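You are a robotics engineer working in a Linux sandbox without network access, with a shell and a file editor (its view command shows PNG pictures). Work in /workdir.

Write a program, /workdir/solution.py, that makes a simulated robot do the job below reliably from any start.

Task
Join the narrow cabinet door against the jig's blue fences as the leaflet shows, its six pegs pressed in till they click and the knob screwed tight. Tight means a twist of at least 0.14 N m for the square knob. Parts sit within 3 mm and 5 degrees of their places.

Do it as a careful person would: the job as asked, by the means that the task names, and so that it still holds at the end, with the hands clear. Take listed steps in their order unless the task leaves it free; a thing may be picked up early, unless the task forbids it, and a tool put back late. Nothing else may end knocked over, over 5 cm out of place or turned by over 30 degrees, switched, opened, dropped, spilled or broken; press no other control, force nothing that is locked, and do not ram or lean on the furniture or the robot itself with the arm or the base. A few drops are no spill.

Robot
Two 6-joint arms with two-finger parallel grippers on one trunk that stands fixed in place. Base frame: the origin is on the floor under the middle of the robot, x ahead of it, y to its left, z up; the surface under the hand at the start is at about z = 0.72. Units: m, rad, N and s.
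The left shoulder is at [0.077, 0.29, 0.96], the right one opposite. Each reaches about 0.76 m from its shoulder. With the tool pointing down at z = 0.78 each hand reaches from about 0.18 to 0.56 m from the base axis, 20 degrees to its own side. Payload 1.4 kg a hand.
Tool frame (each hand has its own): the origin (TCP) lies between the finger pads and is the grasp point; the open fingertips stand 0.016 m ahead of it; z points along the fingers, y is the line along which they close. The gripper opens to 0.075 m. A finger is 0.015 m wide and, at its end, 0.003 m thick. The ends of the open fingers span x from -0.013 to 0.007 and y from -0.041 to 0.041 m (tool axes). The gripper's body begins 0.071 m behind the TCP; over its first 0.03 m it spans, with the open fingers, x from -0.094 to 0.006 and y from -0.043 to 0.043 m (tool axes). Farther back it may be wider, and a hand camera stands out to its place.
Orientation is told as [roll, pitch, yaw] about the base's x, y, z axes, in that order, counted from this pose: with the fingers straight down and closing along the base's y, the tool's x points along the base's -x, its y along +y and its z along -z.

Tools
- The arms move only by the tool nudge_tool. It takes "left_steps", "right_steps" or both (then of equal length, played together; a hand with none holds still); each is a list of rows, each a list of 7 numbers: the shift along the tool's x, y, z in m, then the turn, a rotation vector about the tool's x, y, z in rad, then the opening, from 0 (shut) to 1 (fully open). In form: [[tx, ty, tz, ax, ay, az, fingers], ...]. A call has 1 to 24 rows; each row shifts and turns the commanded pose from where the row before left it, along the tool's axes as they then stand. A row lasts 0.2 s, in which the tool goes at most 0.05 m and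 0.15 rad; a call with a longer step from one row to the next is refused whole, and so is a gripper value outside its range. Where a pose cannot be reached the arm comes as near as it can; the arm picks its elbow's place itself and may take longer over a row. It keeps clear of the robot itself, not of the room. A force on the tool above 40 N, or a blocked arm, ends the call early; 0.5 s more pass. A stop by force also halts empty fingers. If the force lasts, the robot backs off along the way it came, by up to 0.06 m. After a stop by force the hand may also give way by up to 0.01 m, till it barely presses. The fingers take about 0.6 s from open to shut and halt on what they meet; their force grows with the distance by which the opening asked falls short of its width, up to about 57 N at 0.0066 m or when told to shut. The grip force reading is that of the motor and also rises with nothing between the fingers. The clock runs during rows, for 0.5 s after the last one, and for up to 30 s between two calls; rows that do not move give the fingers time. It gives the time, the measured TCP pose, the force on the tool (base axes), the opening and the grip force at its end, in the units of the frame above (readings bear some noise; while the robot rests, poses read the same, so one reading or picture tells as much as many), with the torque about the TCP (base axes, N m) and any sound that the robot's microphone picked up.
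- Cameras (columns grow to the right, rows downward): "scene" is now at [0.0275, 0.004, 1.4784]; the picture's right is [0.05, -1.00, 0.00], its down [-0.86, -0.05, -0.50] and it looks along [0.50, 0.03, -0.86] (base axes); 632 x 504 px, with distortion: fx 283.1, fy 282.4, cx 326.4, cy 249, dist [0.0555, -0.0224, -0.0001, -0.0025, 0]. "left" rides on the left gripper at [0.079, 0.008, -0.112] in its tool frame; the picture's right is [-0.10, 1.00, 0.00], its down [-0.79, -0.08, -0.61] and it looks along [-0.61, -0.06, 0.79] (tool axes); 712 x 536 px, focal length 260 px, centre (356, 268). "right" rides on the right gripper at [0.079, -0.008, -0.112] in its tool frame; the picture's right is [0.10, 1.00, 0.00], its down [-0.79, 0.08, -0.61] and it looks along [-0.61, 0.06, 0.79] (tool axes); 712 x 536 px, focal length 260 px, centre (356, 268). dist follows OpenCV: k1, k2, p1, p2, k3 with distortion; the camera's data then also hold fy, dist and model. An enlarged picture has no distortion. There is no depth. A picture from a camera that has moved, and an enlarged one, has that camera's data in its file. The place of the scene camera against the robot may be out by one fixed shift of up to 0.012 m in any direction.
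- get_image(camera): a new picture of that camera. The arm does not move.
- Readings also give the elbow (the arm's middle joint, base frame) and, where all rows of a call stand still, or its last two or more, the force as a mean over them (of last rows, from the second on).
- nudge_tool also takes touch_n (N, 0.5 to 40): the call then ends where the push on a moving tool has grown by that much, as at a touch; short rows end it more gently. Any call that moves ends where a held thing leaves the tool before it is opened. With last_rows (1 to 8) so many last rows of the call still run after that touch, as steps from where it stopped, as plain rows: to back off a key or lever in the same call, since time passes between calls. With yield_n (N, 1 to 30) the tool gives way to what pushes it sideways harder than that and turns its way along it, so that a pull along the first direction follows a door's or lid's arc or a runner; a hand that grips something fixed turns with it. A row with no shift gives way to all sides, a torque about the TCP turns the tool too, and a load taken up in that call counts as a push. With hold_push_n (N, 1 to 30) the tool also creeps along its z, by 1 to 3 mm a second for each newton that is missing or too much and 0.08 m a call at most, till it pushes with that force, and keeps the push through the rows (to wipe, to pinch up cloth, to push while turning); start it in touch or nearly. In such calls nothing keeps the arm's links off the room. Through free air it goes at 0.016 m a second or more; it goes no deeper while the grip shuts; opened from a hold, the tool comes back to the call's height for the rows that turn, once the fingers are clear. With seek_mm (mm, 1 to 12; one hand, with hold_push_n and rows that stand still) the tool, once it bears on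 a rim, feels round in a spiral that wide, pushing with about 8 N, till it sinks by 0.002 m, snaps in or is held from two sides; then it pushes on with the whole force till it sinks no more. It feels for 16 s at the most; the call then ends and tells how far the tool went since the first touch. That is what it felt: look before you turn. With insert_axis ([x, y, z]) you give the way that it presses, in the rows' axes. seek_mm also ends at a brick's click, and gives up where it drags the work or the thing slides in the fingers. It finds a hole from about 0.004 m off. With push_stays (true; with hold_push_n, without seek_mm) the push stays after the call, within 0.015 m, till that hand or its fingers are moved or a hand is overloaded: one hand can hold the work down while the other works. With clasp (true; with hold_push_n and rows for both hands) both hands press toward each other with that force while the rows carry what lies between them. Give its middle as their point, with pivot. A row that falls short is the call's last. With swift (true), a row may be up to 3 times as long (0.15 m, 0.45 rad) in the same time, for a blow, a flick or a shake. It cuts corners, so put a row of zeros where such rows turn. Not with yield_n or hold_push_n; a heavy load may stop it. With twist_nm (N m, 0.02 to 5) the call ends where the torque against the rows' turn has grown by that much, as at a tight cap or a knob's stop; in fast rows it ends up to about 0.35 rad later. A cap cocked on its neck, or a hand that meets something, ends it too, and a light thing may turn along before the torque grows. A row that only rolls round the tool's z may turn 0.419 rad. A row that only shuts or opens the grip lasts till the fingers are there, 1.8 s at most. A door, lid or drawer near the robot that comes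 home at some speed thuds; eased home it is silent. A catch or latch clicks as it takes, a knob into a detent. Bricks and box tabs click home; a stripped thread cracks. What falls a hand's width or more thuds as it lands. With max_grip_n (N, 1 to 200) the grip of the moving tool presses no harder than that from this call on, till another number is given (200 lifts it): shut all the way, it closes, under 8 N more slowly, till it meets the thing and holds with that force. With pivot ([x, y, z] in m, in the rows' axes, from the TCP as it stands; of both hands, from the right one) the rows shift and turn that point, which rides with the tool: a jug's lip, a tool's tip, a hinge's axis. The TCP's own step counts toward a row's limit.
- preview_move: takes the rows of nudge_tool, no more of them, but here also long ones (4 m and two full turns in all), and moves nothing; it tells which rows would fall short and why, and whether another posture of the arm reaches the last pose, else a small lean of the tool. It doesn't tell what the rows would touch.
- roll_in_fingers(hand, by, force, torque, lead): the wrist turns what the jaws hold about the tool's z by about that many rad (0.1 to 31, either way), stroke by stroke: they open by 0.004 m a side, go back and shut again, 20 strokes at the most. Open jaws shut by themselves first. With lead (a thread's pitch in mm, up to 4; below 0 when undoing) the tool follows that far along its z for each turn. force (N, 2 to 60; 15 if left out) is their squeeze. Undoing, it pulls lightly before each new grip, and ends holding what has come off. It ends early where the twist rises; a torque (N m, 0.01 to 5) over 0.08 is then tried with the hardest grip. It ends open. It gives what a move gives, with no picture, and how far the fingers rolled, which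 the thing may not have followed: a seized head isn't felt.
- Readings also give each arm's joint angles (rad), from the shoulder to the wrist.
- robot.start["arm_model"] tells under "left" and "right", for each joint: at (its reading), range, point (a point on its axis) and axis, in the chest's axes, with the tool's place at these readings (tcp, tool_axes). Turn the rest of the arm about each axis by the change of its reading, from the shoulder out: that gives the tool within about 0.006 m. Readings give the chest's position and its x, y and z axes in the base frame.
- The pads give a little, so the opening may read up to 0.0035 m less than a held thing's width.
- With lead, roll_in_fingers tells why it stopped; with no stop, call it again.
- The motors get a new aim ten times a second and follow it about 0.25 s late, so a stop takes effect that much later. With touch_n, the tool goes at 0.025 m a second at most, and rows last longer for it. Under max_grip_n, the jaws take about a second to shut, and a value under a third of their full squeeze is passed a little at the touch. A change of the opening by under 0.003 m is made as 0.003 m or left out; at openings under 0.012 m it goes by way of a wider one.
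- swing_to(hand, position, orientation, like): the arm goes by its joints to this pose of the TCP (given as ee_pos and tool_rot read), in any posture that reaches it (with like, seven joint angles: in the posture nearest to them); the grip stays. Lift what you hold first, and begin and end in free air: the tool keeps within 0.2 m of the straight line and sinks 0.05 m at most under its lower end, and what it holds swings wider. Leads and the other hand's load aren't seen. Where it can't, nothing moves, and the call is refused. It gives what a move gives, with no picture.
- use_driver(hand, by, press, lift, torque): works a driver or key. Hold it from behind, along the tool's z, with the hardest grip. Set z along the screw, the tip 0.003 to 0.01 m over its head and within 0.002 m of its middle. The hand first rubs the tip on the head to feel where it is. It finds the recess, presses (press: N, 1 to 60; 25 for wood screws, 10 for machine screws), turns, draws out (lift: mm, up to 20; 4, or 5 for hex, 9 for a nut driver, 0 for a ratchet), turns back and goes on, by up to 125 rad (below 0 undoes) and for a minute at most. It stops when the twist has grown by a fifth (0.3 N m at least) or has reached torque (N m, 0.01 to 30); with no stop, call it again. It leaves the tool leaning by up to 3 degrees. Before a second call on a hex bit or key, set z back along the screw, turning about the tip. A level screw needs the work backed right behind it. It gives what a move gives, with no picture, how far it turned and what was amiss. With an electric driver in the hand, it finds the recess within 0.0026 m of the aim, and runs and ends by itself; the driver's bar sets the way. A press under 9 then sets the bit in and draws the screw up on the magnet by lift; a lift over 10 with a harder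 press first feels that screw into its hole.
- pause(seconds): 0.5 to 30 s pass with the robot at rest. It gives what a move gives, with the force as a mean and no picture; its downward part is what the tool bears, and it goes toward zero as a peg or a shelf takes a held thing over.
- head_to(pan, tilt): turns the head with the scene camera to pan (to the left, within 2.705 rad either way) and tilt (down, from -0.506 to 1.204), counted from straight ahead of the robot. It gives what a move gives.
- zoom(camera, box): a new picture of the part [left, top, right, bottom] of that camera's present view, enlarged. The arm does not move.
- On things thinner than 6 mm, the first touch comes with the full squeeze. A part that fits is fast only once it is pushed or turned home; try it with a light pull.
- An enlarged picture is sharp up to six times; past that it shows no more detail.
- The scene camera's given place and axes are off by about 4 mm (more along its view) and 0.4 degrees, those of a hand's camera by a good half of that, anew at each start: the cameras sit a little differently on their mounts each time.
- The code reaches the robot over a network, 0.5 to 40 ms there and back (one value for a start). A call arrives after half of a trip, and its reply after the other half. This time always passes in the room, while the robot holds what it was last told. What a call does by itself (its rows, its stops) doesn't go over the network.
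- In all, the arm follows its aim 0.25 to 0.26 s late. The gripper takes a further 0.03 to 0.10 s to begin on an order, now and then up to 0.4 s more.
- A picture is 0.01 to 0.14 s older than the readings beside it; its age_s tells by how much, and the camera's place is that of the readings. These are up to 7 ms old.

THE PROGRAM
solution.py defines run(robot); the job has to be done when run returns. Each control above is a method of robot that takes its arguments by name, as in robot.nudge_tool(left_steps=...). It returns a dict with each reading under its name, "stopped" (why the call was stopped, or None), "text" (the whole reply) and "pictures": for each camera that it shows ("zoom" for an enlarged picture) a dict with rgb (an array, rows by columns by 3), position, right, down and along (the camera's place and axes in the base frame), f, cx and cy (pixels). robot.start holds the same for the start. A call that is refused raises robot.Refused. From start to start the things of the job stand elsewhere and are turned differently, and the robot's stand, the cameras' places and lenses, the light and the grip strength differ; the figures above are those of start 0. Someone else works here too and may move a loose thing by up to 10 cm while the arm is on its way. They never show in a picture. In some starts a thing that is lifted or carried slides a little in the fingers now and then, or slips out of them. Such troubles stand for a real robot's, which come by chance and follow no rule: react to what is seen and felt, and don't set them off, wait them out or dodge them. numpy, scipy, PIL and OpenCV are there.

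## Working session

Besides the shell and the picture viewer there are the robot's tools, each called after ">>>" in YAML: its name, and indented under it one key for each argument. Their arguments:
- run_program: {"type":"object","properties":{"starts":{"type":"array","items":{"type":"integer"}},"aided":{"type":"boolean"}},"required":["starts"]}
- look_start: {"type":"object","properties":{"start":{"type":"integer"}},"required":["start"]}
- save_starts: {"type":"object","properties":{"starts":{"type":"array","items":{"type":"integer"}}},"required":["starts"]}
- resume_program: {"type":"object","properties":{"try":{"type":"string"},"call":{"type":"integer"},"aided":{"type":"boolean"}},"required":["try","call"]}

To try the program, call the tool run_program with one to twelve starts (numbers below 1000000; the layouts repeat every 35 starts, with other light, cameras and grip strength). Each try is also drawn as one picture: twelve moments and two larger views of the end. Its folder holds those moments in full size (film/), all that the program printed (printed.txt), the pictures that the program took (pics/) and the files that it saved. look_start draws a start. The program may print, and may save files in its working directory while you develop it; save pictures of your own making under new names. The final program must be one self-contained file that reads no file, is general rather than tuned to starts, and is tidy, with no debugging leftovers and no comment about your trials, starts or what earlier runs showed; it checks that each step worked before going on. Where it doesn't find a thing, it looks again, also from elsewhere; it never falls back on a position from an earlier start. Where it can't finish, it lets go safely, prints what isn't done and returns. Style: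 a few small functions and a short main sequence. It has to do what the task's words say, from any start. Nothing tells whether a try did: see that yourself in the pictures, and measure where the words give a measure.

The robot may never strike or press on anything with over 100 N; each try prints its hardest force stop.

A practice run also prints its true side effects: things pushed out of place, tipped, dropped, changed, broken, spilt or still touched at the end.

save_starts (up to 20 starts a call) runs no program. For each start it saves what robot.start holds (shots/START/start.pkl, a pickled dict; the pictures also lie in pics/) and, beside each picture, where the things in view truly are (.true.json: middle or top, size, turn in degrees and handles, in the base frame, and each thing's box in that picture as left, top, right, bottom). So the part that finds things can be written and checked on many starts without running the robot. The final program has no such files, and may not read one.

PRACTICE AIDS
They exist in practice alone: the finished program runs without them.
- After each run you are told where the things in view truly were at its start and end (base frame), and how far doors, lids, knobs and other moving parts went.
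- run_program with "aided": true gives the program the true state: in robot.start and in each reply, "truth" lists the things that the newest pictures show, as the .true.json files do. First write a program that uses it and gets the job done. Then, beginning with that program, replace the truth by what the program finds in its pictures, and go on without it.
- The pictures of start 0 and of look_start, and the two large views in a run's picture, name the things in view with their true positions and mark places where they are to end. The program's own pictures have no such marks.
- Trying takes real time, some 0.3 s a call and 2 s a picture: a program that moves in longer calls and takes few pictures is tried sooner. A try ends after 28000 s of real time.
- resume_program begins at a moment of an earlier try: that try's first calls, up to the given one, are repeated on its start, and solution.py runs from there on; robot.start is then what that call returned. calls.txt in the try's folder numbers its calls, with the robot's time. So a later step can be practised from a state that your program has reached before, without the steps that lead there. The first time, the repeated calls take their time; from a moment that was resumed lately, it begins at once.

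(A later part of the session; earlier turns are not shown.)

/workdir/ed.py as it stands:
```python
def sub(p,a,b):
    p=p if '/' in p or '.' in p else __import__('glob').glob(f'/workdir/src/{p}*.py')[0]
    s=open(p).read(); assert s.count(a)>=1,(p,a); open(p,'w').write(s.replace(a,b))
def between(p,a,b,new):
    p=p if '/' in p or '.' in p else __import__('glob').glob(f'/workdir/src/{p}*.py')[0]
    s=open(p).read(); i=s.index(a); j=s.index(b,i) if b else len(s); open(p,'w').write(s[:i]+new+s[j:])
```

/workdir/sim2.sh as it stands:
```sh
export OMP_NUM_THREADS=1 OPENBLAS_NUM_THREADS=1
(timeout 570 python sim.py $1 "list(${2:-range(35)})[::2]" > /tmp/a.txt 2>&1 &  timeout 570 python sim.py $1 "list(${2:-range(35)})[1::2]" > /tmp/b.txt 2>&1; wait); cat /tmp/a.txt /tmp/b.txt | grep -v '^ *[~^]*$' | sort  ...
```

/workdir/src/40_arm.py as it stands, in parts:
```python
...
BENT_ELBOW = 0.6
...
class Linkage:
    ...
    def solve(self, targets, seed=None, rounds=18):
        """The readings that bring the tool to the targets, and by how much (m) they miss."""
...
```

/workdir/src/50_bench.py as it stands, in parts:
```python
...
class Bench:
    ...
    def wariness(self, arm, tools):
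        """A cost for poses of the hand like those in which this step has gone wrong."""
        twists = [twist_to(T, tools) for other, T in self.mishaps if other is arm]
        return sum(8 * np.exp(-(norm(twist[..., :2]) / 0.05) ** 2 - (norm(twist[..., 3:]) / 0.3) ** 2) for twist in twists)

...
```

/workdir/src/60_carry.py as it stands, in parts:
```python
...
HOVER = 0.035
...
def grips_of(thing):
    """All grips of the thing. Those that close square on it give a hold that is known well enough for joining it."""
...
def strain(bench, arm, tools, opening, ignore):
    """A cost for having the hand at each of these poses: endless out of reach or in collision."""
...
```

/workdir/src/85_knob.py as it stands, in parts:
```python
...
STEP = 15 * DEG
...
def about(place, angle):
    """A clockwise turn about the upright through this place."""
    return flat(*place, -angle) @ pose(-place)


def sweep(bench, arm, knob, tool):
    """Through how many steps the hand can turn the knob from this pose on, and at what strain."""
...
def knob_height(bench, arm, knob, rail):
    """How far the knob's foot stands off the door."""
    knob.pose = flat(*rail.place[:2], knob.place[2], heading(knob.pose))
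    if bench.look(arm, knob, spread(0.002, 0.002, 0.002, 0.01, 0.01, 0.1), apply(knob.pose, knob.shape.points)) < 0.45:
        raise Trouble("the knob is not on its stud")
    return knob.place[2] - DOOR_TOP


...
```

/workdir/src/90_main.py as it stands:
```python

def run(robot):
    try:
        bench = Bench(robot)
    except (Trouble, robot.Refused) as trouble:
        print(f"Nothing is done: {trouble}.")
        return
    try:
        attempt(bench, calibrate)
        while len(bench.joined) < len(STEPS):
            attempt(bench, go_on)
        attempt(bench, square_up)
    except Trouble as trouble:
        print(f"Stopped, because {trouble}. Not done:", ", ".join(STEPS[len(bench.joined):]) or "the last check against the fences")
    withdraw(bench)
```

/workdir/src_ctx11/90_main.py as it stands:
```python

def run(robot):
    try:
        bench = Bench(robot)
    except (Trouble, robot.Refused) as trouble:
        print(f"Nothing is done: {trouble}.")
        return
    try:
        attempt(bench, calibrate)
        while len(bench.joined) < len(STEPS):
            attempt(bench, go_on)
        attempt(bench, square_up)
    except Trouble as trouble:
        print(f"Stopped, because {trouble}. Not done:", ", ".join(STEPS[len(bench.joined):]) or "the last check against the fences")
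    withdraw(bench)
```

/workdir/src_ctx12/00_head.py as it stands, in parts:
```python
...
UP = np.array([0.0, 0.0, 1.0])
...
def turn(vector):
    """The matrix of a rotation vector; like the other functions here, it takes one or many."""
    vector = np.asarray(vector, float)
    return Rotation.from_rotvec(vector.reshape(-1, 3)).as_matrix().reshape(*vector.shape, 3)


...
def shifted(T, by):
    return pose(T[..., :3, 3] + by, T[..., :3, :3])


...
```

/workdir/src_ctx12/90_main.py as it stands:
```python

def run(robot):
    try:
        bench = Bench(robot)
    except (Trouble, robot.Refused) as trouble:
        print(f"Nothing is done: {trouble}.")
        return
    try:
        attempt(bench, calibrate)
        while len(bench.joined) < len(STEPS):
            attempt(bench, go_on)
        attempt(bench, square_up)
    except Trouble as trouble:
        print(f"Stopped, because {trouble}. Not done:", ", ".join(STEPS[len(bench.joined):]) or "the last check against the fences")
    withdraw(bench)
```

```bash
cd /workdir && cat src/30_find.py
```

```text
# ---------------------------------------------------------------- finding things with the head camera

REGION = box(0.17, 0.83, -0.6, 0.6, TABLE, TABLE + 0.03)
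CELL, MARGIN, FALLEN = 0.0025, 160, 0.019
GOOD_MATCH = {"panel": 0.53, "knob": 0.53}


def mosaic(tiles):
    """Enlarged pictures from one place, joined into one picture."""
    f = np.mean([tile["f"] for tile in tiles])
    corners = [((0, 0), tile["rgb"].shape[1::-1]) - np.array([tile["cx"], tile["cy"]]) for tile in tiles]
    corners = np.vstack([c * f / tile["f"] for c, tile in zip(corners, tiles)])
    centre, size = -corners.min(0), tuple(int(n) for n in np.ptp(corners, axis=0))
    total, weight = 0, 1e-6
    for tile in tiles:
        scale = f / tile["f"]
        warp = np.c_[scale * np.eye(2), centre - scale * np.array([tile["cx"], tile["cy"]])]
        inner = np.pad(np.ones(np.array(tile["rgb"].shape[:2]) - 6, np.uint8), 3)
        share = cv2.warpAffine(cv2.distanceTransform(inner, cv2.DIST_L1, 3).clip(0, 12), warp, size)[..., None]
        total = total + share * cv2.warpAffine(tile["rgb"], warp, size, flags=cv2.INTER_CUBIC)
        weight = weight + share
    return Picture({**tiles[0], "rgb": np.uint8(total / weight), "f": f, "cx": centre[0], "cy": centre[1]})


class Overview:
    """A picture of the table from high up, and the search for things in it."""

    def __init__(self, picture, camera, cover, left=1.0):
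        self.picture, self.camera, self.cover, self.left, self.maps = picture, camera, list(cover), left, {}
        self.xs, self.ys = (np.arange(REGION[0, k] - 0.03, REGION[-1, k], CELL / 2) for k in (0, 1))

    def open_view(self):
        """Which pixels no cover takes up."""
        mask = np.uint8(self.picture.rgb.any(2))
        for thing in self.cover:
            for solid in thing.shape.solids:
                corners = self.picture.pixels(self.camera, apply(thing.pose, solid))
                cv2.fillConvexPoly(mask, cv2.convexHull(np.int32(corners.clip(-9999, 9999))), 0)
        return cv2.erode(mask, np.ones((5, 5)))

    def from_above(self, image, height):
        points = np.stack(np.broadcast_arrays(self.xs, self.ys[:, None], TABLE + height), -1)
        return cv2.remap(image, self.picture.pixels(self.camera, points).astype(np.float32), None, cv2.INTER_LINEAR)

    def edge_map(self, height):
        """Seen from straight above at this height: how near each cell is to an edge, for eight directions."""
        if height not in self.maps:
            dx, dy, facing = gradients(self.from_above(self.picture.tone, height))
            strength = ((np.hypot(dx, dy) - 0.012) / 0.04).clip(0, 1)
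            near = np.array([cv2.blur(cv2.dilate(strength * way, np.ones((3, 3))), (3, 3)) for way in facing])
            near = np.where(self.from_above(self.open_view, height), near, 0.2)
            self.maps[height] = np.pad(np.uint16(100 * near[:, ::2, ::2]), ((0, 0), (MARGIN, MARGIN), (MARGIN, MARGIN)))
        return self.maps[height]

    def candidates(self, kind, count):
        """The poses on the table in which the outer edges of the shape's upper faces lie best on edges."""
        shape = SHAPES[kind]
        beside = (shape.points[:, None] + ring(0.0025, 0, corners=4)[:4]) * (1, 1, 0)
        rims = np.all([shape.distance(beside + z * UP) > 0 for z in (0.0095, 0.018)], 0)
        upper = np.maximum(shape.one[:, 2], shape.other[:, 2]) > 0.99
        sides = [np.flatnonzero(upper & rim) for rim in rims.T]
        sides = np.array([side[np.linspace(0, len(side) - 1, 16).astype(int)] for side in sides])
        heights = np.array([0.0125, 0.019, 0.0245])[np.digitize(shape.points[sides, 2], (0.016, 0.022))]
        rows, columns = len(self.ys[::2]), len(self.xs[::2])
        best, best_yaw = np.zeros((rows, columns)), np.zeros((rows, columns))
        limit = {"jig": 0.2, "knob": np.pi / 4}.get(kind, np.pi / 2)
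        for yaw in np.arange(-limit, limit, 0.0035 / shape.radius):
            offsets = np.round(apply(flat(0, 0, 0, yaw), shape.points[sides])[..., :2] / CELL).astype(int) + MARGIN
            facing = facing_of(apply(flat(0, 0, 0, yaw + np.pi / 2), shape.tangents[sides]))
            score = np.prod([sum((self.edge_map(height)[k, j:j + rows, i:i + columns] for (i, j), k, height in zip(*side)), 100)
                             for side in zip(offsets, facing, heights)], 0, float)
            best_yaw[score > best] = yaw
            best = np.maximum(best, score)
        for _ in range(count):
            j, i = np.unravel_index(best.argmax(), best.shape)
            cv2.circle(best, (int(i), int(j)), 7, 0, -1)
            yield flat(self.xs[2 * i], self.ys[2 * j], TABLE, best_yaw[j, i])

    def fit(self, kind, T, root, doubt=FIXED, more_cover=()):
        return Fit([self.picture], self.camera, np.eye(4), doubt, [(Thing(kind, T), root)], [*self.cover, *more_cover])

    def find_jig(self):
        """Finds the jig and, by its known size, the true height and tilt of the camera."""
        fits = [self.fit("jig", T, sliding(0.008, 0.015), spread(0, 0, 0.008, 0.006, 0.006, 0)).search().refine()
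                for T in self.candidates("jig", 4)]
        fit = max(fits, key=lambda fit: fit.matches[0])
        self.camera, self.maps = fit.keep(), {}
        return fit.things[0]

    def find_leaflet(self, jig):
        fits = [self.fit("leaflet", jig.pose @ flat(x, y), sliding(0.025, 0.12)).search().refine()
                for x in (0.07, 0.11, 0.15) for y in (-0.21, -0.16, -0.11)]
        return max(fits, key=lambda fit: fit.matches[0]).kept()

    def find_parts(self, wanted, known):
        """The best matches, as many of each kind as wanted, that overlap neither each other nor known things."""
        options, eye = [], self.camera[:3, 3]
        for kind in set(wanted):
            root = sliding(0.002, 0.002 / SHAPES[kind].radius)
            for T in self.candidates(kind, wanted.count(kind) + len(known) + 7):
                ray = T[:3, 3] + 0.016 * UP - eye
                ground = min(BOARD, ground_under(ray_at(eye, ray, BOARD + 0.016), known))
                T = pose(ray_at(eye, ray, ground + 0.016) - 0.016 * UP, T[:3, :3])
                options += [self.fit(kind, T @ flat(0, 0, 0, yaw), root).refine().kept()
                            for yaw in ((0, np.pi) if kind == "stile" else (0,))]
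        found = []
        for thing in sorted(options, key=lambda t: -t.match * t.shape.radius ** 0.15):
            if thing.kind.endswith("rail") and (thing.kind == "knob rail") != self.has_stud(thing):
                continue
            if (thing.match > GOOD_MATCH.get(thing.kind, 0.67) and [t.kind for t in found].count(thing.kind) < wanted.count(thing.kind)
                    and thing.place[1] < self.left and not any(overlap(thing, other) for other in found + known)):
                found.append(thing)
        return found

    def traced(self, thing):
        """Where the thing's visible edges lie in the map at the fallen things' height: direction, row and column."""
        chosen = Fit([], self.camera, np.eye(4), FIXED, [(thing, FIXED)]).visible()[0]
        points, ends = (self.on_map(thing, thing.shape.points[chosen] + k * thing.shape.tangents[chosen]) for k in (0, 0.001))
        return np.c_[facing_of(np.cross(ends - points, UP)), np.round(points[:, 1::-1]).astype(int)]

    def on_map(self, thing, points):
        eye = self.camera[:3, 3]
        return (ray_at(eye, apply(thing.pose, points) - eye, TABLE + FALLEN) - (self.xs[0], self.ys[0], 0)) / CELL + MARGIN

    def clues(self, known):
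        """Maps of the edges that no known thing explains, and a last one of where the colour is the door's."""
        edges = self.edge_map(FALLEN)
        explained = np.zeros(edges.shape, bool)
        for thing in known:
            explained[tuple(self.traced(thing).clip(0, np.array(edges.shape) - 1).T)] = True
        pale = self.from_above(((0.25 - norm(self.hue - np.float32((0.04, 0.07)))) / 0.12).clip(0, 1), FALLEN)[::2, ::2]
        edges = np.where(maximum_filter(explained, 3, mode="wrap"), edges.clip(max=20), edges)
        return np.vstack([edges, np.pad(np.uint16(100 * pale), MARGIN)[None]])

    def signs(self, thing):
        """The cells of those maps in which the thing shows: sixty for its edges, the others for its face."""
        edges, points = self.traced(thing), thing.shape.points
        face = self.on_map(thing, points[np.abs(points[:, 2] - 0.019) < 0.0005] * (0.5, 0.85, 1))
        face = np.c_[np.full(len(face), 8), np.round(face[:, 1::-1]).astype(int)]
        counts = (60, 0 if thing.kind == "knob" else 20)
        return np.vstack([cells[np.linspace(0, len(cells) - 1, n).astype(int)] for cells, n in zip((edges, face), counts)])

    def covers_board(self, part):
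        return self.clues([])[tuple(self.signs(part)[60:].T)].mean() > 70

    def find_fallen(self, kind, places, rivals, known):
        """The best match, if any is good, for a thing that has come to rest near one of the places in any way."""
        clues, guesses = self.clues(known), []
        for place, axes in itertools.product(places, fallen_axes(kind)):
            middle = np.r_[place[:2].clip(REGION[0, :2], REGION[-1, :2]), TABLE + FALLEN]
            T = pose(middle - axes @ np.mean(SHAPES[kind].bounds, 0), axes)
            scores = sum(clues[k, j - 50:j + 50, i - 50:i + 50] for k, j, i in self.signs(Thing(kind, T)))
            j, i = np.unravel_index(scores.argmax(), scores.shape)
            guesses.append((int(scores.max()), shifted(T, (CELL * (i - 50), CELL * (j - 50), 0))))
        things = rivals + [self.rested(Thing(kind, T @ flat(0, 0, 0, np.pi * (kind == "stile") * count)), known)
                           for count, (_, T) in enumerate(sorted(guesses, key=lambda guess: -guess[0])[:24])]
        merits = [thing.match + clues[tuple(self.signs(thing).T)].mean() / 100 + 0.06 * lies_flat(thing.pose) for thing in things]
        debug("fallen", self, list(zip(merits, things)))
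        return [things[np.argmax(merits)]] if max(merits) > 1.15 else []

    def rested(self, thing, known):
        """The thing fitted in all six ways, so that it still rests on something."""
        for shift in (0.003, 0.0015, 0.0003):
            fit = self.fit(thing.kind, self.settled(thing, known), tumbling(thing, shift), more_cover=known)
            thing = fit.search(400).refine().kept()
        level = flat(*thing.place[:2], min(BOARD, ground_under(thing.place, known)), heading(thing.pose))
        if thing.pose[2, 2] > 0.998 and abs(level[2, 3] - thing.place[2]) < 0.003:
            return self.fit(thing.kind, level, sliding(0.001, 0.001 / thing.shape.radius), more_cover=known).refine().kept()
        return thing

    def settled(self, thing, known):
        """The thing's pose, moved along the line of sight till it rests on something."""
        sight = (thing.place - self.camera[:3, 3]) / norm(thing.place - self.camera[:3, 3])
        poses = shifted(thing.pose, np.outer(np.arange(-0.05, 0.05, 0.001), sight))
        sunk = clearance(poses, thing.shape.skin, 0.0, [*known, TABLE_TOP]) < -0.0012
        return poses[max(0, np.r_[sunk, True].argmax() - 2)]

    def still_there(self, thing, things):
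        """Whether the thing lies about where it did; its pose is then made exact."""
        others = [other for other in things if other is not thing]
        fit = self.fit(thing.kind, thing.pose, sliding(0.002, 0.002 / thing.shape.radius), more_cover=others).search().refine()
        thing.pose = fit.poses()[1]
        return fit.matches[0] > GOOD_MATCH.get(thing.kind, 0.67)

    def has_stud(self, rail):
        spots = apply(rail.pose, np.vstack([ring(radius, z) for radius in (0.5, 1.5, 3) for z in (19, 23, 27)]) / 1000)
        pixels = self.picture.pixels(self.camera, spots).astype(np.float32)
        tones = cv2.remap(self.picture.tone, pixels[None], None, cv2.INTER_LINEAR)[0]
        return np.ptp(tones, axis=0).max() > 0.25

    def hue(self):
        """Red over green and green over blue, judged against the grey table."""
        tone = np.log(cv2.GaussianBlur(self.picture.rgb.astype(np.float32), (0, 0), 0.8) + 8)
        hue = tone[..., :2] - tone[..., 1:]
        return hue - np.median(hue[(norm(hue) < 0.25) & (self.open_view > 0)], 0)

    def table_edge(self, start, outward):
        """Where the grey of the table, or the view of it, ends on the way outward from the start."""
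        across = np.cross(UP, outward) * np.linspace(-0.14, 0.14, 40)[:, None]
        line = start + np.outer(np.arange(0, 0.35, 0.002), outward)
        pixels = self.picture.pixels(self.camera, line[:, None] + across).astype(np.float32)
        other = np.where(self.open_view, self.hue.sum(2) > 0.17, 1).astype(np.float32)
        off = cv2.remap(other, pixels, None, cv2.INTER_NEAREST, borderValue=1).mean(1) > 0.8
        return line[np.r_[off[:-1], True].argmax()]

    def walnut(self):
        """How much each pixel has the pegs' colour."""
        hue = self.hue
        return ((hue[..., 0] - 0.7 * np.abs(hue[..., 1] - 0.5 * hue[..., 0]) - 0.04) / 0.13).clip(0, 1) * self.open_view

    def blobs(self, distance):
        """How much each pixel is the middle of a walnut spot as large as a peg's head at this distance."""
        size = 0.007 * self.picture.f / distance
        return size, cv2.GaussianBlur(self.walnut, (0, 0), 0.5 * size) - cv2.GaussianBlur(self.walnut, (0, 0), 1.6 * size)

    def find_pegs(self, count, known):
        (size, blobs), found = self.blobs(self.camera[2, 3] - TABLE), []
        for _ in range(count + 20):
            row, column = np.unravel_index(blobs.argmax(), blobs.shape)
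            if blobs[row, column] < 0.2:
                break
            cv2.circle(blobs, (int(column), int(row)), int(1.8 * size), 0, -1)
            peg = self.peg_at(np.array([column, row]), known)
            if peg.match > 0.64 and peg.place[1] < self.left and all(norm(peg.place - other.place) > 0.011 for other in found + known):
                found.append(peg)
        return sorted(found, key=lambda peg: -peg.match)[:count]

    def peg_near(self, place, known):
        size, blobs = self.blobs(norm(place - self.camera[:3, 3]))
        pixels = np.stack(np.indices(blobs.shape)[::-1], -1)
        blobs = blobs * np.exp(-(norm(pixels - self.picture.pixels(self.camera, place)) / size / 2) ** 2)
        return self.peg_at(pixels[np.unravel_index(blobs.argmax(), blobs.shape)], known)

    def peg_at(self, pixel, known):
        """The peg that best explains the colour and the edges around this pixel; a knot in the wood has no sharp outline."""
        options = [option for place, ways in peg_poses(self.camera[:3, 3], self.ray(pixel), known)
                   for option in self.walnut_likeness(place, ways, known)]
        pegs = []
        for likeness, T in sorted(options, key=lambda pair: -pair[0])[:3]:
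            peg, root = Thing("peg", T), sliding(0.0015, 0.1)
            if in_valley(peg.place, known):
                T, root = self.settled(peg, known), np.c_[root, np.r_[0, 0, 0, 0.2 * T[:3, 1]]]
            fit = self.fit("peg", T, root, more_cover=known).search(150).refine((3, 3, 2))
            pegs.append(fit.kept())
            pegs[-1].match = 0.6 * likeness + 0.4 * fit.matches[0] - 0.2 * (T[2, 3] > BOARD + 0.01 and fit.contrast < 0.11)
        return max(pegs, key=lambda peg: peg.match)

    def ray(self, pixels):
        return (pixels - self.picture.centre) / self.picture.f @ self.camera[:3, :2].T + self.camera[:3, 2]

    def walnut_likeness(self, place, ways, known):
        """For each way in which a peg may be turned: how well its outline near this place covers the colour, and its pose."""
        eye, middle = self.camera[:3, 3], self.picture.pixels(self.camera, place)
        scale = norm(place - eye) / self.picture.f / 0.0004
        grid = ray_at(eye, self.ray(middle + (np.indices((40, 40))[::-1].reshape(2, -1).T * 3 - 58.5) / scale), place[2])
        shown = np.float32(cv2.resize(np.uint8(~hidden(grid, eye, known)).reshape(40, 40), (120, 120)))
        patch = cv2.warpAffine(self.walnut, np.c_[scale * np.eye(2), 59.5 - scale * middle], (120, 120)) * shown
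        count = shown.sum() + 1
        centred = patch - shown * patch.sum() / count
        for axes, unlikely in ways:
            outline = np.zeros((100, 100), np.float32)
            for solid in SHAPES["peg"].solids[:1 if axes[2, 2] > 0.9 else 2]:
                corners = (self.picture.pixels(self.camera, place + solid @ axes.T) - middle) * scale + 49.5
                cv2.fillConvexPoly(outline, cv2.convexHull(np.int32(corners.round())), 1)
            area = cv2.matchTemplate(shown, outline, cv2.TM_CCORR).clip(0.4 * outline.sum())
            scores = cv2.matchTemplate(centred, outline, cv2.TM_CCORR) / np.sqrt(area * (1 - area / count).clip(0.5))
            _, best, _, corner = cv2.minMaxLoc(scores / (norm(centred.ravel()) + 1e-6))
            yield (best - unlikely - 2 * max(0.0, patch.mean() - 0.2),
                   pose(ray_at(eye, self.ray(middle + (np.array(corner) - 10) / scale), place[2]), axes))


def fallen_axes(kind):
    """The ways in which a part may lean on something, or the knob may topple."""
    if kind == "knob":
        return [turn(yaw * DEG * UP) @ turn((0, lean * DEG, 0)) for lean in (0, 73, 180) for yaw in range(0, 360, 10)]
    size = np.ptp(SHAPES[kind].bounds, axis=0)
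    leans = [turn((a / size[1], b / size[0], 0)) for a, b in itertools.product(np.arange(-2, 3) * 0.013, repeat=2)]
    return [turn(yaw * UP) @ lean for lean in leans for yaw in np.arange(0, np.pi, 0.004 / SHAPES[kind].radius)]


def ray_at(eye, ray, height):
    return eye + ray * (height - eye[2]) / ray[..., 2:]


def ground_under(place, things):
    """The height of the highest surface at this place."""
    line = np.c_[np.tile(place[:2], (40, 1)), TABLE + 0.001 * np.arange(40) + 0.0005]
    inside = np.any([thing.shape.distance(apply(inverse(thing.pose), line)) < 0 for thing in [*things, TABLE_TOP]], 0)
    return line[inside, 2].max(initial=TABLE - 0.0005) + 0.0005


def hidden(points, eye, things):
    """Which of the points lie behind one of the things."""
    result = np.zeros(len(points), bool)
    for thing in things:
        if norm(thing.place - np.mean(points, 0)) < thing.shape.radius + 0.1:
            result |= thing.shape.hides(apply(inverse(thing.pose), points), apply(inverse(thing.pose), eye))
    return result


def in_valley(place, known):
    """Whether the place is over a panel, round whose raised field a peg may come to rest in any way."""
    return any((np.abs(apply(inverse(thing.pose), place)[:2]) < (0.024, 0.053)).all() for thing in known if thing.kind == "panel")


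def peg_poses(eye, ray, known):
    """Where a peg that is seen along this ray may rest, in which ways it may be turned there, and how unlikely each is."""
    known = [thing for thing in known if thing.kind != "peg"]
    ground = ground_under(ray_at(eye, ray, TABLE + 0.007), known)
    ground = ground_under(ray_at(eye, ray, ground + 0.007), known)
    place, holders = ray_at(eye, ray, ground + 0.007), [thing for thing in known if thing.kind == "holder"]
    unlikely = 0.25 * (ground_under(place, holders) > BOARD)
    angles = (90, 65, 120, 150) if in_valley(place, known) else (90,)
    yield place, [(turn(yaw * DEG * UP) @ turn((0, -angle * DEG, 0)), unlikely) for angle in angles for yaw in range(0, 360, 15)]
    yield ray_at(eye, ray, ground + 0.005), [(FINGERS_DOWN, unlikely)]
    for thing in known:
        for hole in apply(thing.pose, thing.shape.holes):
            if norm(np.cross(hole + 0.006 * UP - eye, ray)) < 0.008 * norm(ray):
                yield hole + 0.005 * UP, [(np.eye(3), 0.0)]


def overlap(one, other):
    inner = [apply(inverse(b.pose) @ a.pose, a.shape.skin * 0.85 + a.shape.skin.mean(0) * 0.15) for a, b in ((one, other), (other, one))]
    return min(other.shape.distance(inner[0]).min(), one.shape.distance(inner[1]).min()) < -0.001
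```

```bash
cd /workdir && cat > /tmp/e2.py <<'EOF'
exec(open('ed.py').read())
between('85','def sweep(','def knob_height(','''def sweep(bench, arm, knob, tool):
    """Through how many steps the hand can turn the knob from this pose on, and at what strain."""
    tools = np.array([about(knob.place, k * STEP) @ tool for k in range(12)])
    elbows = arm.solve(shifted(tools, (HOVER + 0.01) * UP))[0][:, 2]
    costs = np.where(elbows > BENT_ELBOW, strain(bench, arm, tools, 0.055, [knob]), np.inf)
    count = int(np.argmax(np.r_[costs, np.inf] > 7)) - 1
    return count, costs[:count + 1].mean() + bench.wariness(arm, tool) if count > 0 else np.inf


def best_stroke(bench, knob):
    """The arm, grip and number of steps of the longest easy turn."""
    grips = [grip._replace(opening=0.055) for grip in grips_of(knob) if grip.square and grip.hold[2, 0] <= 1e-6]
    options = []
    for arm, grip in itertools.product(bench.arms, grips):
        steps, cost = sweep(bench, arm, knob, knob.pose @ grip.hold)
        merit = min(steps, 7) + 0.2 * steps - 0.3 * cost + 3 * grip.hold[2, 0] + (arm is bench.active)
        options.append((merit, arm, grip, steps))
    return max(options, key=lambda option: option[0])[1:]


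''')
EOF
python /tmp/e2.py; cat build.py; grep -v "debug(" src/*.py | awk -F: '{f=$1; sub(/^[^:]*:/,""); if (length($0)>120) print f": "length($0)": "$0}'; python -m pyflakes --version; python -m flake8 --version; python -m pylint --version
```

```text
import glob,sys
parts=sorted(glob.glob('src/[0-8]*.py'))+(sys.argv[1:] or ['src/90_main.py'])
open('solution.py','w').write('\n'.join(open(f).read() for f in parts))
src/10_shapes.py: 124:             samples += [((a + (b - a) * (k + 0.5) / count) / 1000, (b - a) / norm(b - a), one, other) for k in range(count)]
src/10_shapes.py: 121:     "knob": Shape([np.vstack([slab(14.9, 13.7, 16.8, 23.9), slab(13.7, 14.9, 16.8, 23.9), slab(13.7, 13.7, 15.6, 25.1)]),
src/10_shapes.py: 121:     "holder": Shape([slab(45, 66, 0, 18)], holes=[(x, y, 18) for x in (-25, 25) for y in (-46, 0, 46)], step=3, floor=0),
src/10_shapes.py: 124: LEAFLET_STAND = Shape([np.array([(x, y, z) for x, z in ((0, 0), (135, 265), (200, 0)) for y in (-211.0, 211.0)])], step=100)
src/20_fit.py: 125:         """How far along its normal each pixel lies from the likeliest edge, how strong that is, and if glare may hide it."""
src/20_fit.py: 125:             by_place = (camera[:3, :2].T - (seen[:, :2] / depth)[..., None] * camera[:3, 2]) * (picture.f / depth)[..., None]
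src/20_fit.py: 124:             parts.append([a[keep] for a in (pixels, normals, picture.f / depth[:, 0] / 1000, np.full(len(keep), k), slope)])
src/20_fit.py: 124:             guesses = guesses[RANDOM.choice(tries, tries, p=odds / odds.sum())] + RANDOM.normal(size=guesses.shape) @ step.T
src/30_find.py: 128:             score = np.prod([sum((self.edge_map(height)[k, j:j + rows, i:i + columns] for (i, j), k, height in zip(*side)), 100)
src/30_find.py: 135:             if (thing.match > GOOD_MATCH.get(thing.kind, 0.67) and [t.kind for t in found].count(thing.kind) < wanted.count(thing.kind)
src/30_find.py: 126:         points, ends = (self.on_map(thing, thing.shape.points[chosen] + k * thing.shape.tangents[chosen]) for k in (0, 0.001))
src/30_find.py: 123:         return (ray_at(eye, apply(thing.pose, points) - eye, TABLE + FALLEN) - (self.xs[0], self.ys[0], 0)) / CELL + MARGIN
src/30_find.py: 123:         return np.vstack([cells[np.linspace(0, len(cells) - 1, n).astype(int)] for cells, n in zip((edges, face), counts)])
src/30_find.py: 130:         merits = [thing.match + clues[tuple(self.signs(thing).T)].mean() / 100 + 0.06 * lies_flat(thing.pose) for thing in things]
src/30_find.py: 124:             return self.fit(thing.kind, level, sliding(0.001, 0.001 / thing.shape.radius), more_cover=known).refine().kept()
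src/30_find.py: 127:         fit = self.fit(thing.kind, thing.pose, sliding(0.002, 0.002 / thing.shape.radius), more_cover=others).search().refine()
src/30_find.py: 122:         return size, cv2.GaussianBlur(self.walnut, (0, 0), 0.5 * size) - cv2.GaussianBlur(self.walnut, (0, 0), 1.6 * size)
src/30_find.py: 135:             if peg.match > 0.64 and peg.place[1] < self.left and all(norm(peg.place - other.place) > 0.011 for other in found + known):
src/30_find.py: 125:         """The peg that best explains the colour and the edges around this pixel; a knot in the wood has no sharp outline."""
src/30_find.py: 123:             pegs[-1].match = 0.6 * likeness + 0.4 * fit.matches[0] - 0.2 * (T[2, 3] > BOARD + 0.01 and fit.contrast < 0.11)
src/30_find.py: 126:         """For each way in which a peg may be turned: how well its outline near this place covers the colour, and its pose."""
src/30_find.py: 121:         grid = ray_at(eye, self.ray(middle + (np.indices((40, 40))[::-1].reshape(2, -1).T * 3 - 58.5) / scale), place[2])
src/30_find.py: 130:     return any((np.abs(apply(inverse(thing.pose), place)[:2]) < (0.024, 0.053)).all() for thing in known if thing.kind == "panel")
src/30_find.py: 123:     """Where a peg that is seen along this ray may rest, in which ways it may be turned there, and how unlikely each is."""
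src/30_find.py: 129:     yield place, [(turn(yaw * DEG * UP) @ turn((0, -angle * DEG, 0)), unlikely) for angle in angles for yaw in range(0, 360, 15)]
src/30_find.py: 137:     inner = [apply(inverse(b.pose) @ a.pose, a.shape.skin * 0.85 + a.shape.skin.mean(0) * 0.15) for a, b in ((one, other), (other, one))]
src/40_arm.py: 122:     return pose(reply[side + "_ee_pos"], Rotation.from_euler("xyz", reply[side + "_tool_rot"]).as_matrix() @ FINGERS_DOWN)
src/40_arm.py: 122:         """Moves through the targets while pressing down; the soft arm is sent further till it gets there or slips off."""
src/50_bench.py: 124: BODY_POINTS = np.array([(x, y, z) for x in (-94, -60, -25, 6) for y in np.linspace(-43, 43, 7) for z in (-71, -101)]) / 1000
src/50_bench.py: 124:         return [thing for thing in (self.jig, *self.joined, *self.loose) if all(thing is not arm.held for arm in self.arms)]
src/50_bench.py: 129:             rivals = [thing for thing in found if thing.kind == kind and not any(overlap(thing, other) for other in self.things)]
src/50_bench.py: 127:             fits = [Fit([picture], self.head, np.eye(4), FIXED, [(thing, FIXED) for thing in things], self.things_but(*things),
src/50_bench.py: 131:             thing.pose = flat(*rail.place, wrap(heading(rail.pose) - heading(before), np.pi)) @ shifted(thing.pose, -before[:3, 3])
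src/50_bench.py: 132:         lost = [thing.place for thing in self.lost if thing.kind == kind][-1:] or [(0.6, -0.3, 0) if kind == "peg" else (0.2, 0, 0)]
src/50_bench.py: 131:                 arm, best = self.easiest(lambda arm: strain(self, arm, tools, 0.075, []) + 8 * angles[:, 1] - np.abs(angles[:, 0]))
src/50_bench.py: 125:                 self.find_loose(self.overview(arm.wide_picture(), arm.pose @ arm.mount, gripper_things(arm.pose, arm.width)))
src/50_bench.py: 139:             Fit([picture], self.head, np.eye(4), spread(0.0005, 0.0005, 0, 0, 0, 0), [(part, root)], self.things_but(part)).search().keep()
src/50_bench.py: 130:         loose = [(part, root), (self.jig, FIXED)] + [(thing, self.looseness(thing)) for thing in self.joined if thing is not part]
src/50_bench.py: 123:         return sum(8 * np.exp(-(norm(twist[..., :2]) / 0.05) ** 2 - (norm(twist[..., 3:]) / 0.3) ** 2) for twist in twists)
src/50_bench.py: 123:             gaps = np.minimum(gaps, clearance(tools, apply(inverse(arm.hold), arm.held.shape.skin), 0.0, self.obstacles()))
src/50_bench.py: 123:             seen = self.picture.within(self.picture.pixels(tool @ arm.mount, apply(thing.pose, thing.shape.points))).mean()
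src/50_bench.py: 121:                 self.travel(arm, targets[(strain(self, arm, targets, 0.075, []) + 0.04 * np.abs(tilts - tilt)).argmin()])
src/60_carry.py: 121:         return [(peg.place + 0.001 * UP, level_line(k * 15 * DEG), 0.014, 0.004, -4 * peg.pose[2, 2]) for k in range(24)]
src/60_carry.py: 125:         spots += [(peg.place, lines[k], 0.018, 0.0056, 14 + wrap(k, 12) ** 2) for k in range(24) if 0 < abs(wrap(k, 12)) < 5]
src/60_carry.py: 135:         spots += [(peg.place, lines[k], 0.014, depth, 22 - 2500 * depth) for k in (0, 12) for depth in (0.0045, 0.003, 0.0015, 0.0005)]
src/60_carry.py: 122:     return [(apply(part.pose, point), part.pose[:3, :3] @ level_line((yaw + flip + skew) * DEG), width + abs(skew) / 2000,
src/60_carry.py: 130:         wide = [clearance(shifted(tools[some], lift * UP), *hand_points(opening), bench.furniture) - 0.003 for lift in (0, 0.045)]
src/60_carry.py: 130:             places = np.vstack([places, more[clearance(more, thing.shape.skin, 0.0, bench.things_but(thing, bench.jig)) > 0.012]])
src/60_carry.py: 132:         costs[costs < np.inf] += strain(bench, arm, tools[costs < np.inf, 1:].reshape(-1, 4, 4), 0.0, [thing]).reshape(-1, 2).sum(1)
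src/60_carry.py: 123:         return costs / 3 + np.abs(angles) @ (0, 2, 2, 8) + 2 * (arm is not bench.active) + bench.wariness(arm, tools[:, 0])
src/60_carry.py: 123:     ways = np.vstack([ring(radius, 0, corners=12)[1:] for radius in (0.012, 0.03, 0.05, 0.07, 0.09)][thing.kind != "peg":])
src/60_carry.py: 132:     starts = np.array([flat(*thing.place, np.arctan2(y, x)) @ on_side(0.002) if on_head(thing) else thing.pose for x, y, _ in ways])
src/60_carry.py: 135:     free = np.all([clearance(shifted(starts, share * ways), thing.shape.skin, 0.0, others) > share * (0.25 * norm(ways)).clip(max=0.01)
src/60_carry.py: 133:     costs = np.where(free, costs + (150 if thing.kind == "peg" else 20) * norm(ways) + bench.whim * RANDOM.random(len(ways)), np.inf)
src/60_carry.py: 152:     options = {"peg": [("top", -0.003)], "knob": [("top", -0.006)]}.get(thing.kind, [("side", 0.005), ("side", 0.012), ("top", -0.012), ("top", 0.012)])
src/60_carry.py: 127:             yield np.r_[thing.place[:2], top + 0.003] + gap * along, *((0.014 * along, 4) if thing.kind == "peg" else (way, 9))
src/60_carry.py: 128:             line = np.r_[thing.place[:2], top - (0.005 if on_head(thing) else 0.01)] - np.outer(np.arange(0, 0.2, 0.001), along)
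src/60_carry.py: 121:         eye, middle = (tool @ arm.mount)[:3, 3] + lift * UP, thing.place + (0.001 if thing.kind == "peg" else 0.015) * UP
src/60_carry.py: 124:         bench.look(arm, thing, sliding(0.001, 0.05 * (abs(thing.pose[2, 2]) < 0.93)), apply(thing.pose, thing.shape.points))
src/60_carry.py: 132:     fit = fits[np.argmax([fit.matches[0] for fit in fits] - 0.01 * scales - (0.12 if thing.kind == "peg" else 0.03) * (scales > 1))]
src/70_frame.py: 125:     """Lowers the fingers next to the part, so far to the left of its middle. Gives the arm, and its pose when it touches."""
src/70_frame.py: 129:     tools = shifted(pose(part.place + across, bench.jig.pose[:3, :3]) @ holds, np.cross(askew * UP, across - face.reach * along))
src/70_frame.py: 129:     aside = 0.1 * np.sign(askew) if part.kind == "stile" and abs(askew) > 0.003 and -beyond < 0.003 + 0.165 * abs(askew) else 0.0
src/70_frame.py: 130:         if part.kind == slot.kind and facing and lies_flat(part.pose) and abs(part.place[2] - BOARD) < 0.003 and abs(askew) < 0.1:
src/80_pegs.py: 126:     arm, best = bench.easiest(lambda arm: strains(bench, arm, peg, grips, seated[None])[:, 0] + [grip.cost for grip in grips])
src/85_knob.py: 129:     start, back = arm.pose, (home_of(bench, SLOTS[5])[:3, 3] - rail.place + (0.001 * firm, 0, 0)).clip(-0.005, 0.005) * (1, 1, 0)
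src/89_work.py: 129:             arm.follow(arm.solve(straight(arm.pose, shifted(arm.pose, (TABLE - arm.pose[2, 3]) * UP)), arm.q)[0], 0.1, touch_n=6)
src/90_main.py: 132:         print(f"Stopped, because {trouble}. Not done:", ", ".join(STEPS[len(bench.joined):]) or "the last check against the fences")
python3.13: No module named pyflakes
python3.13: No module named flake8
python3.13: No module named pylint
```

```bash
cd /workdir && ./sim2.sh k
```

```text
0 ok 6s | L40 >40 rx6 rx6
1 ok 7s | L45 >45 rx7 rx7
2 ok 7s | L40 >40 rx11 rx11
3 ok 7s | L40 >40 rx11 rx11
4 ok 7s | L30 >30 rx7 rx7
5 ok 7s | L30 >30 rx11 rx11
6 ok 6s | L40 >40 rx6 rx6
7 ok 7s | R40 >40 rx11 rx11
8 ok 7s | L40 >40 rx7 rx7
9 ok 6s | L45 >45 rx11 rx11
10 ok 7s | L30 >30 rx11 rx11
11 ok 7s | L20 >20 rx11 rx11
12 ok 7s | L30 >30 rx11 rx11
13 ok 6s | L45 >45 rx7 rx7
14 ok 7s | L20 >20 lx11 lx11
15 ok 6s | L30 >30 rx6 rx6
16 ok 7s | L30 >30 rx11 rx11
17 ok 7s | L20 >20 lx11 lx11
18 ok 6s | L40 >40 rx6 rx6
19 ok 7s | L30 >30 rx11 rx11
20 ok 10s | L50 >50 rx6 rx6
21 ok 7s | L30 >30 rx7 rx7
22 ok 6s | L45 >45 rx7 rx7
23 ok 7s | L30 >30 rx11 rx11
24 ok 10s | L54 >54 rx6 rx6
25 ok 6s | L45 >45 rx6 rx6
26 ok 6s | L45 >45 rx6 rx6
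27 ok 7s | R30 >30 rx11 rx11
28 ok 6s | L45 >45 rx11 rx11
29 ok 7s | L20 >20 lx11 lx11
30 ok 6s | L30 >30 rx11 rx11
31 ok 7s | L30 >30 lx11 lx11
32 ok 6s | L30 >30 rx11 rx11
33 ok 6s | L54 >54 rx7 rx7
34 ok 15s | L-20 R20 >20 rx5 rx5
```

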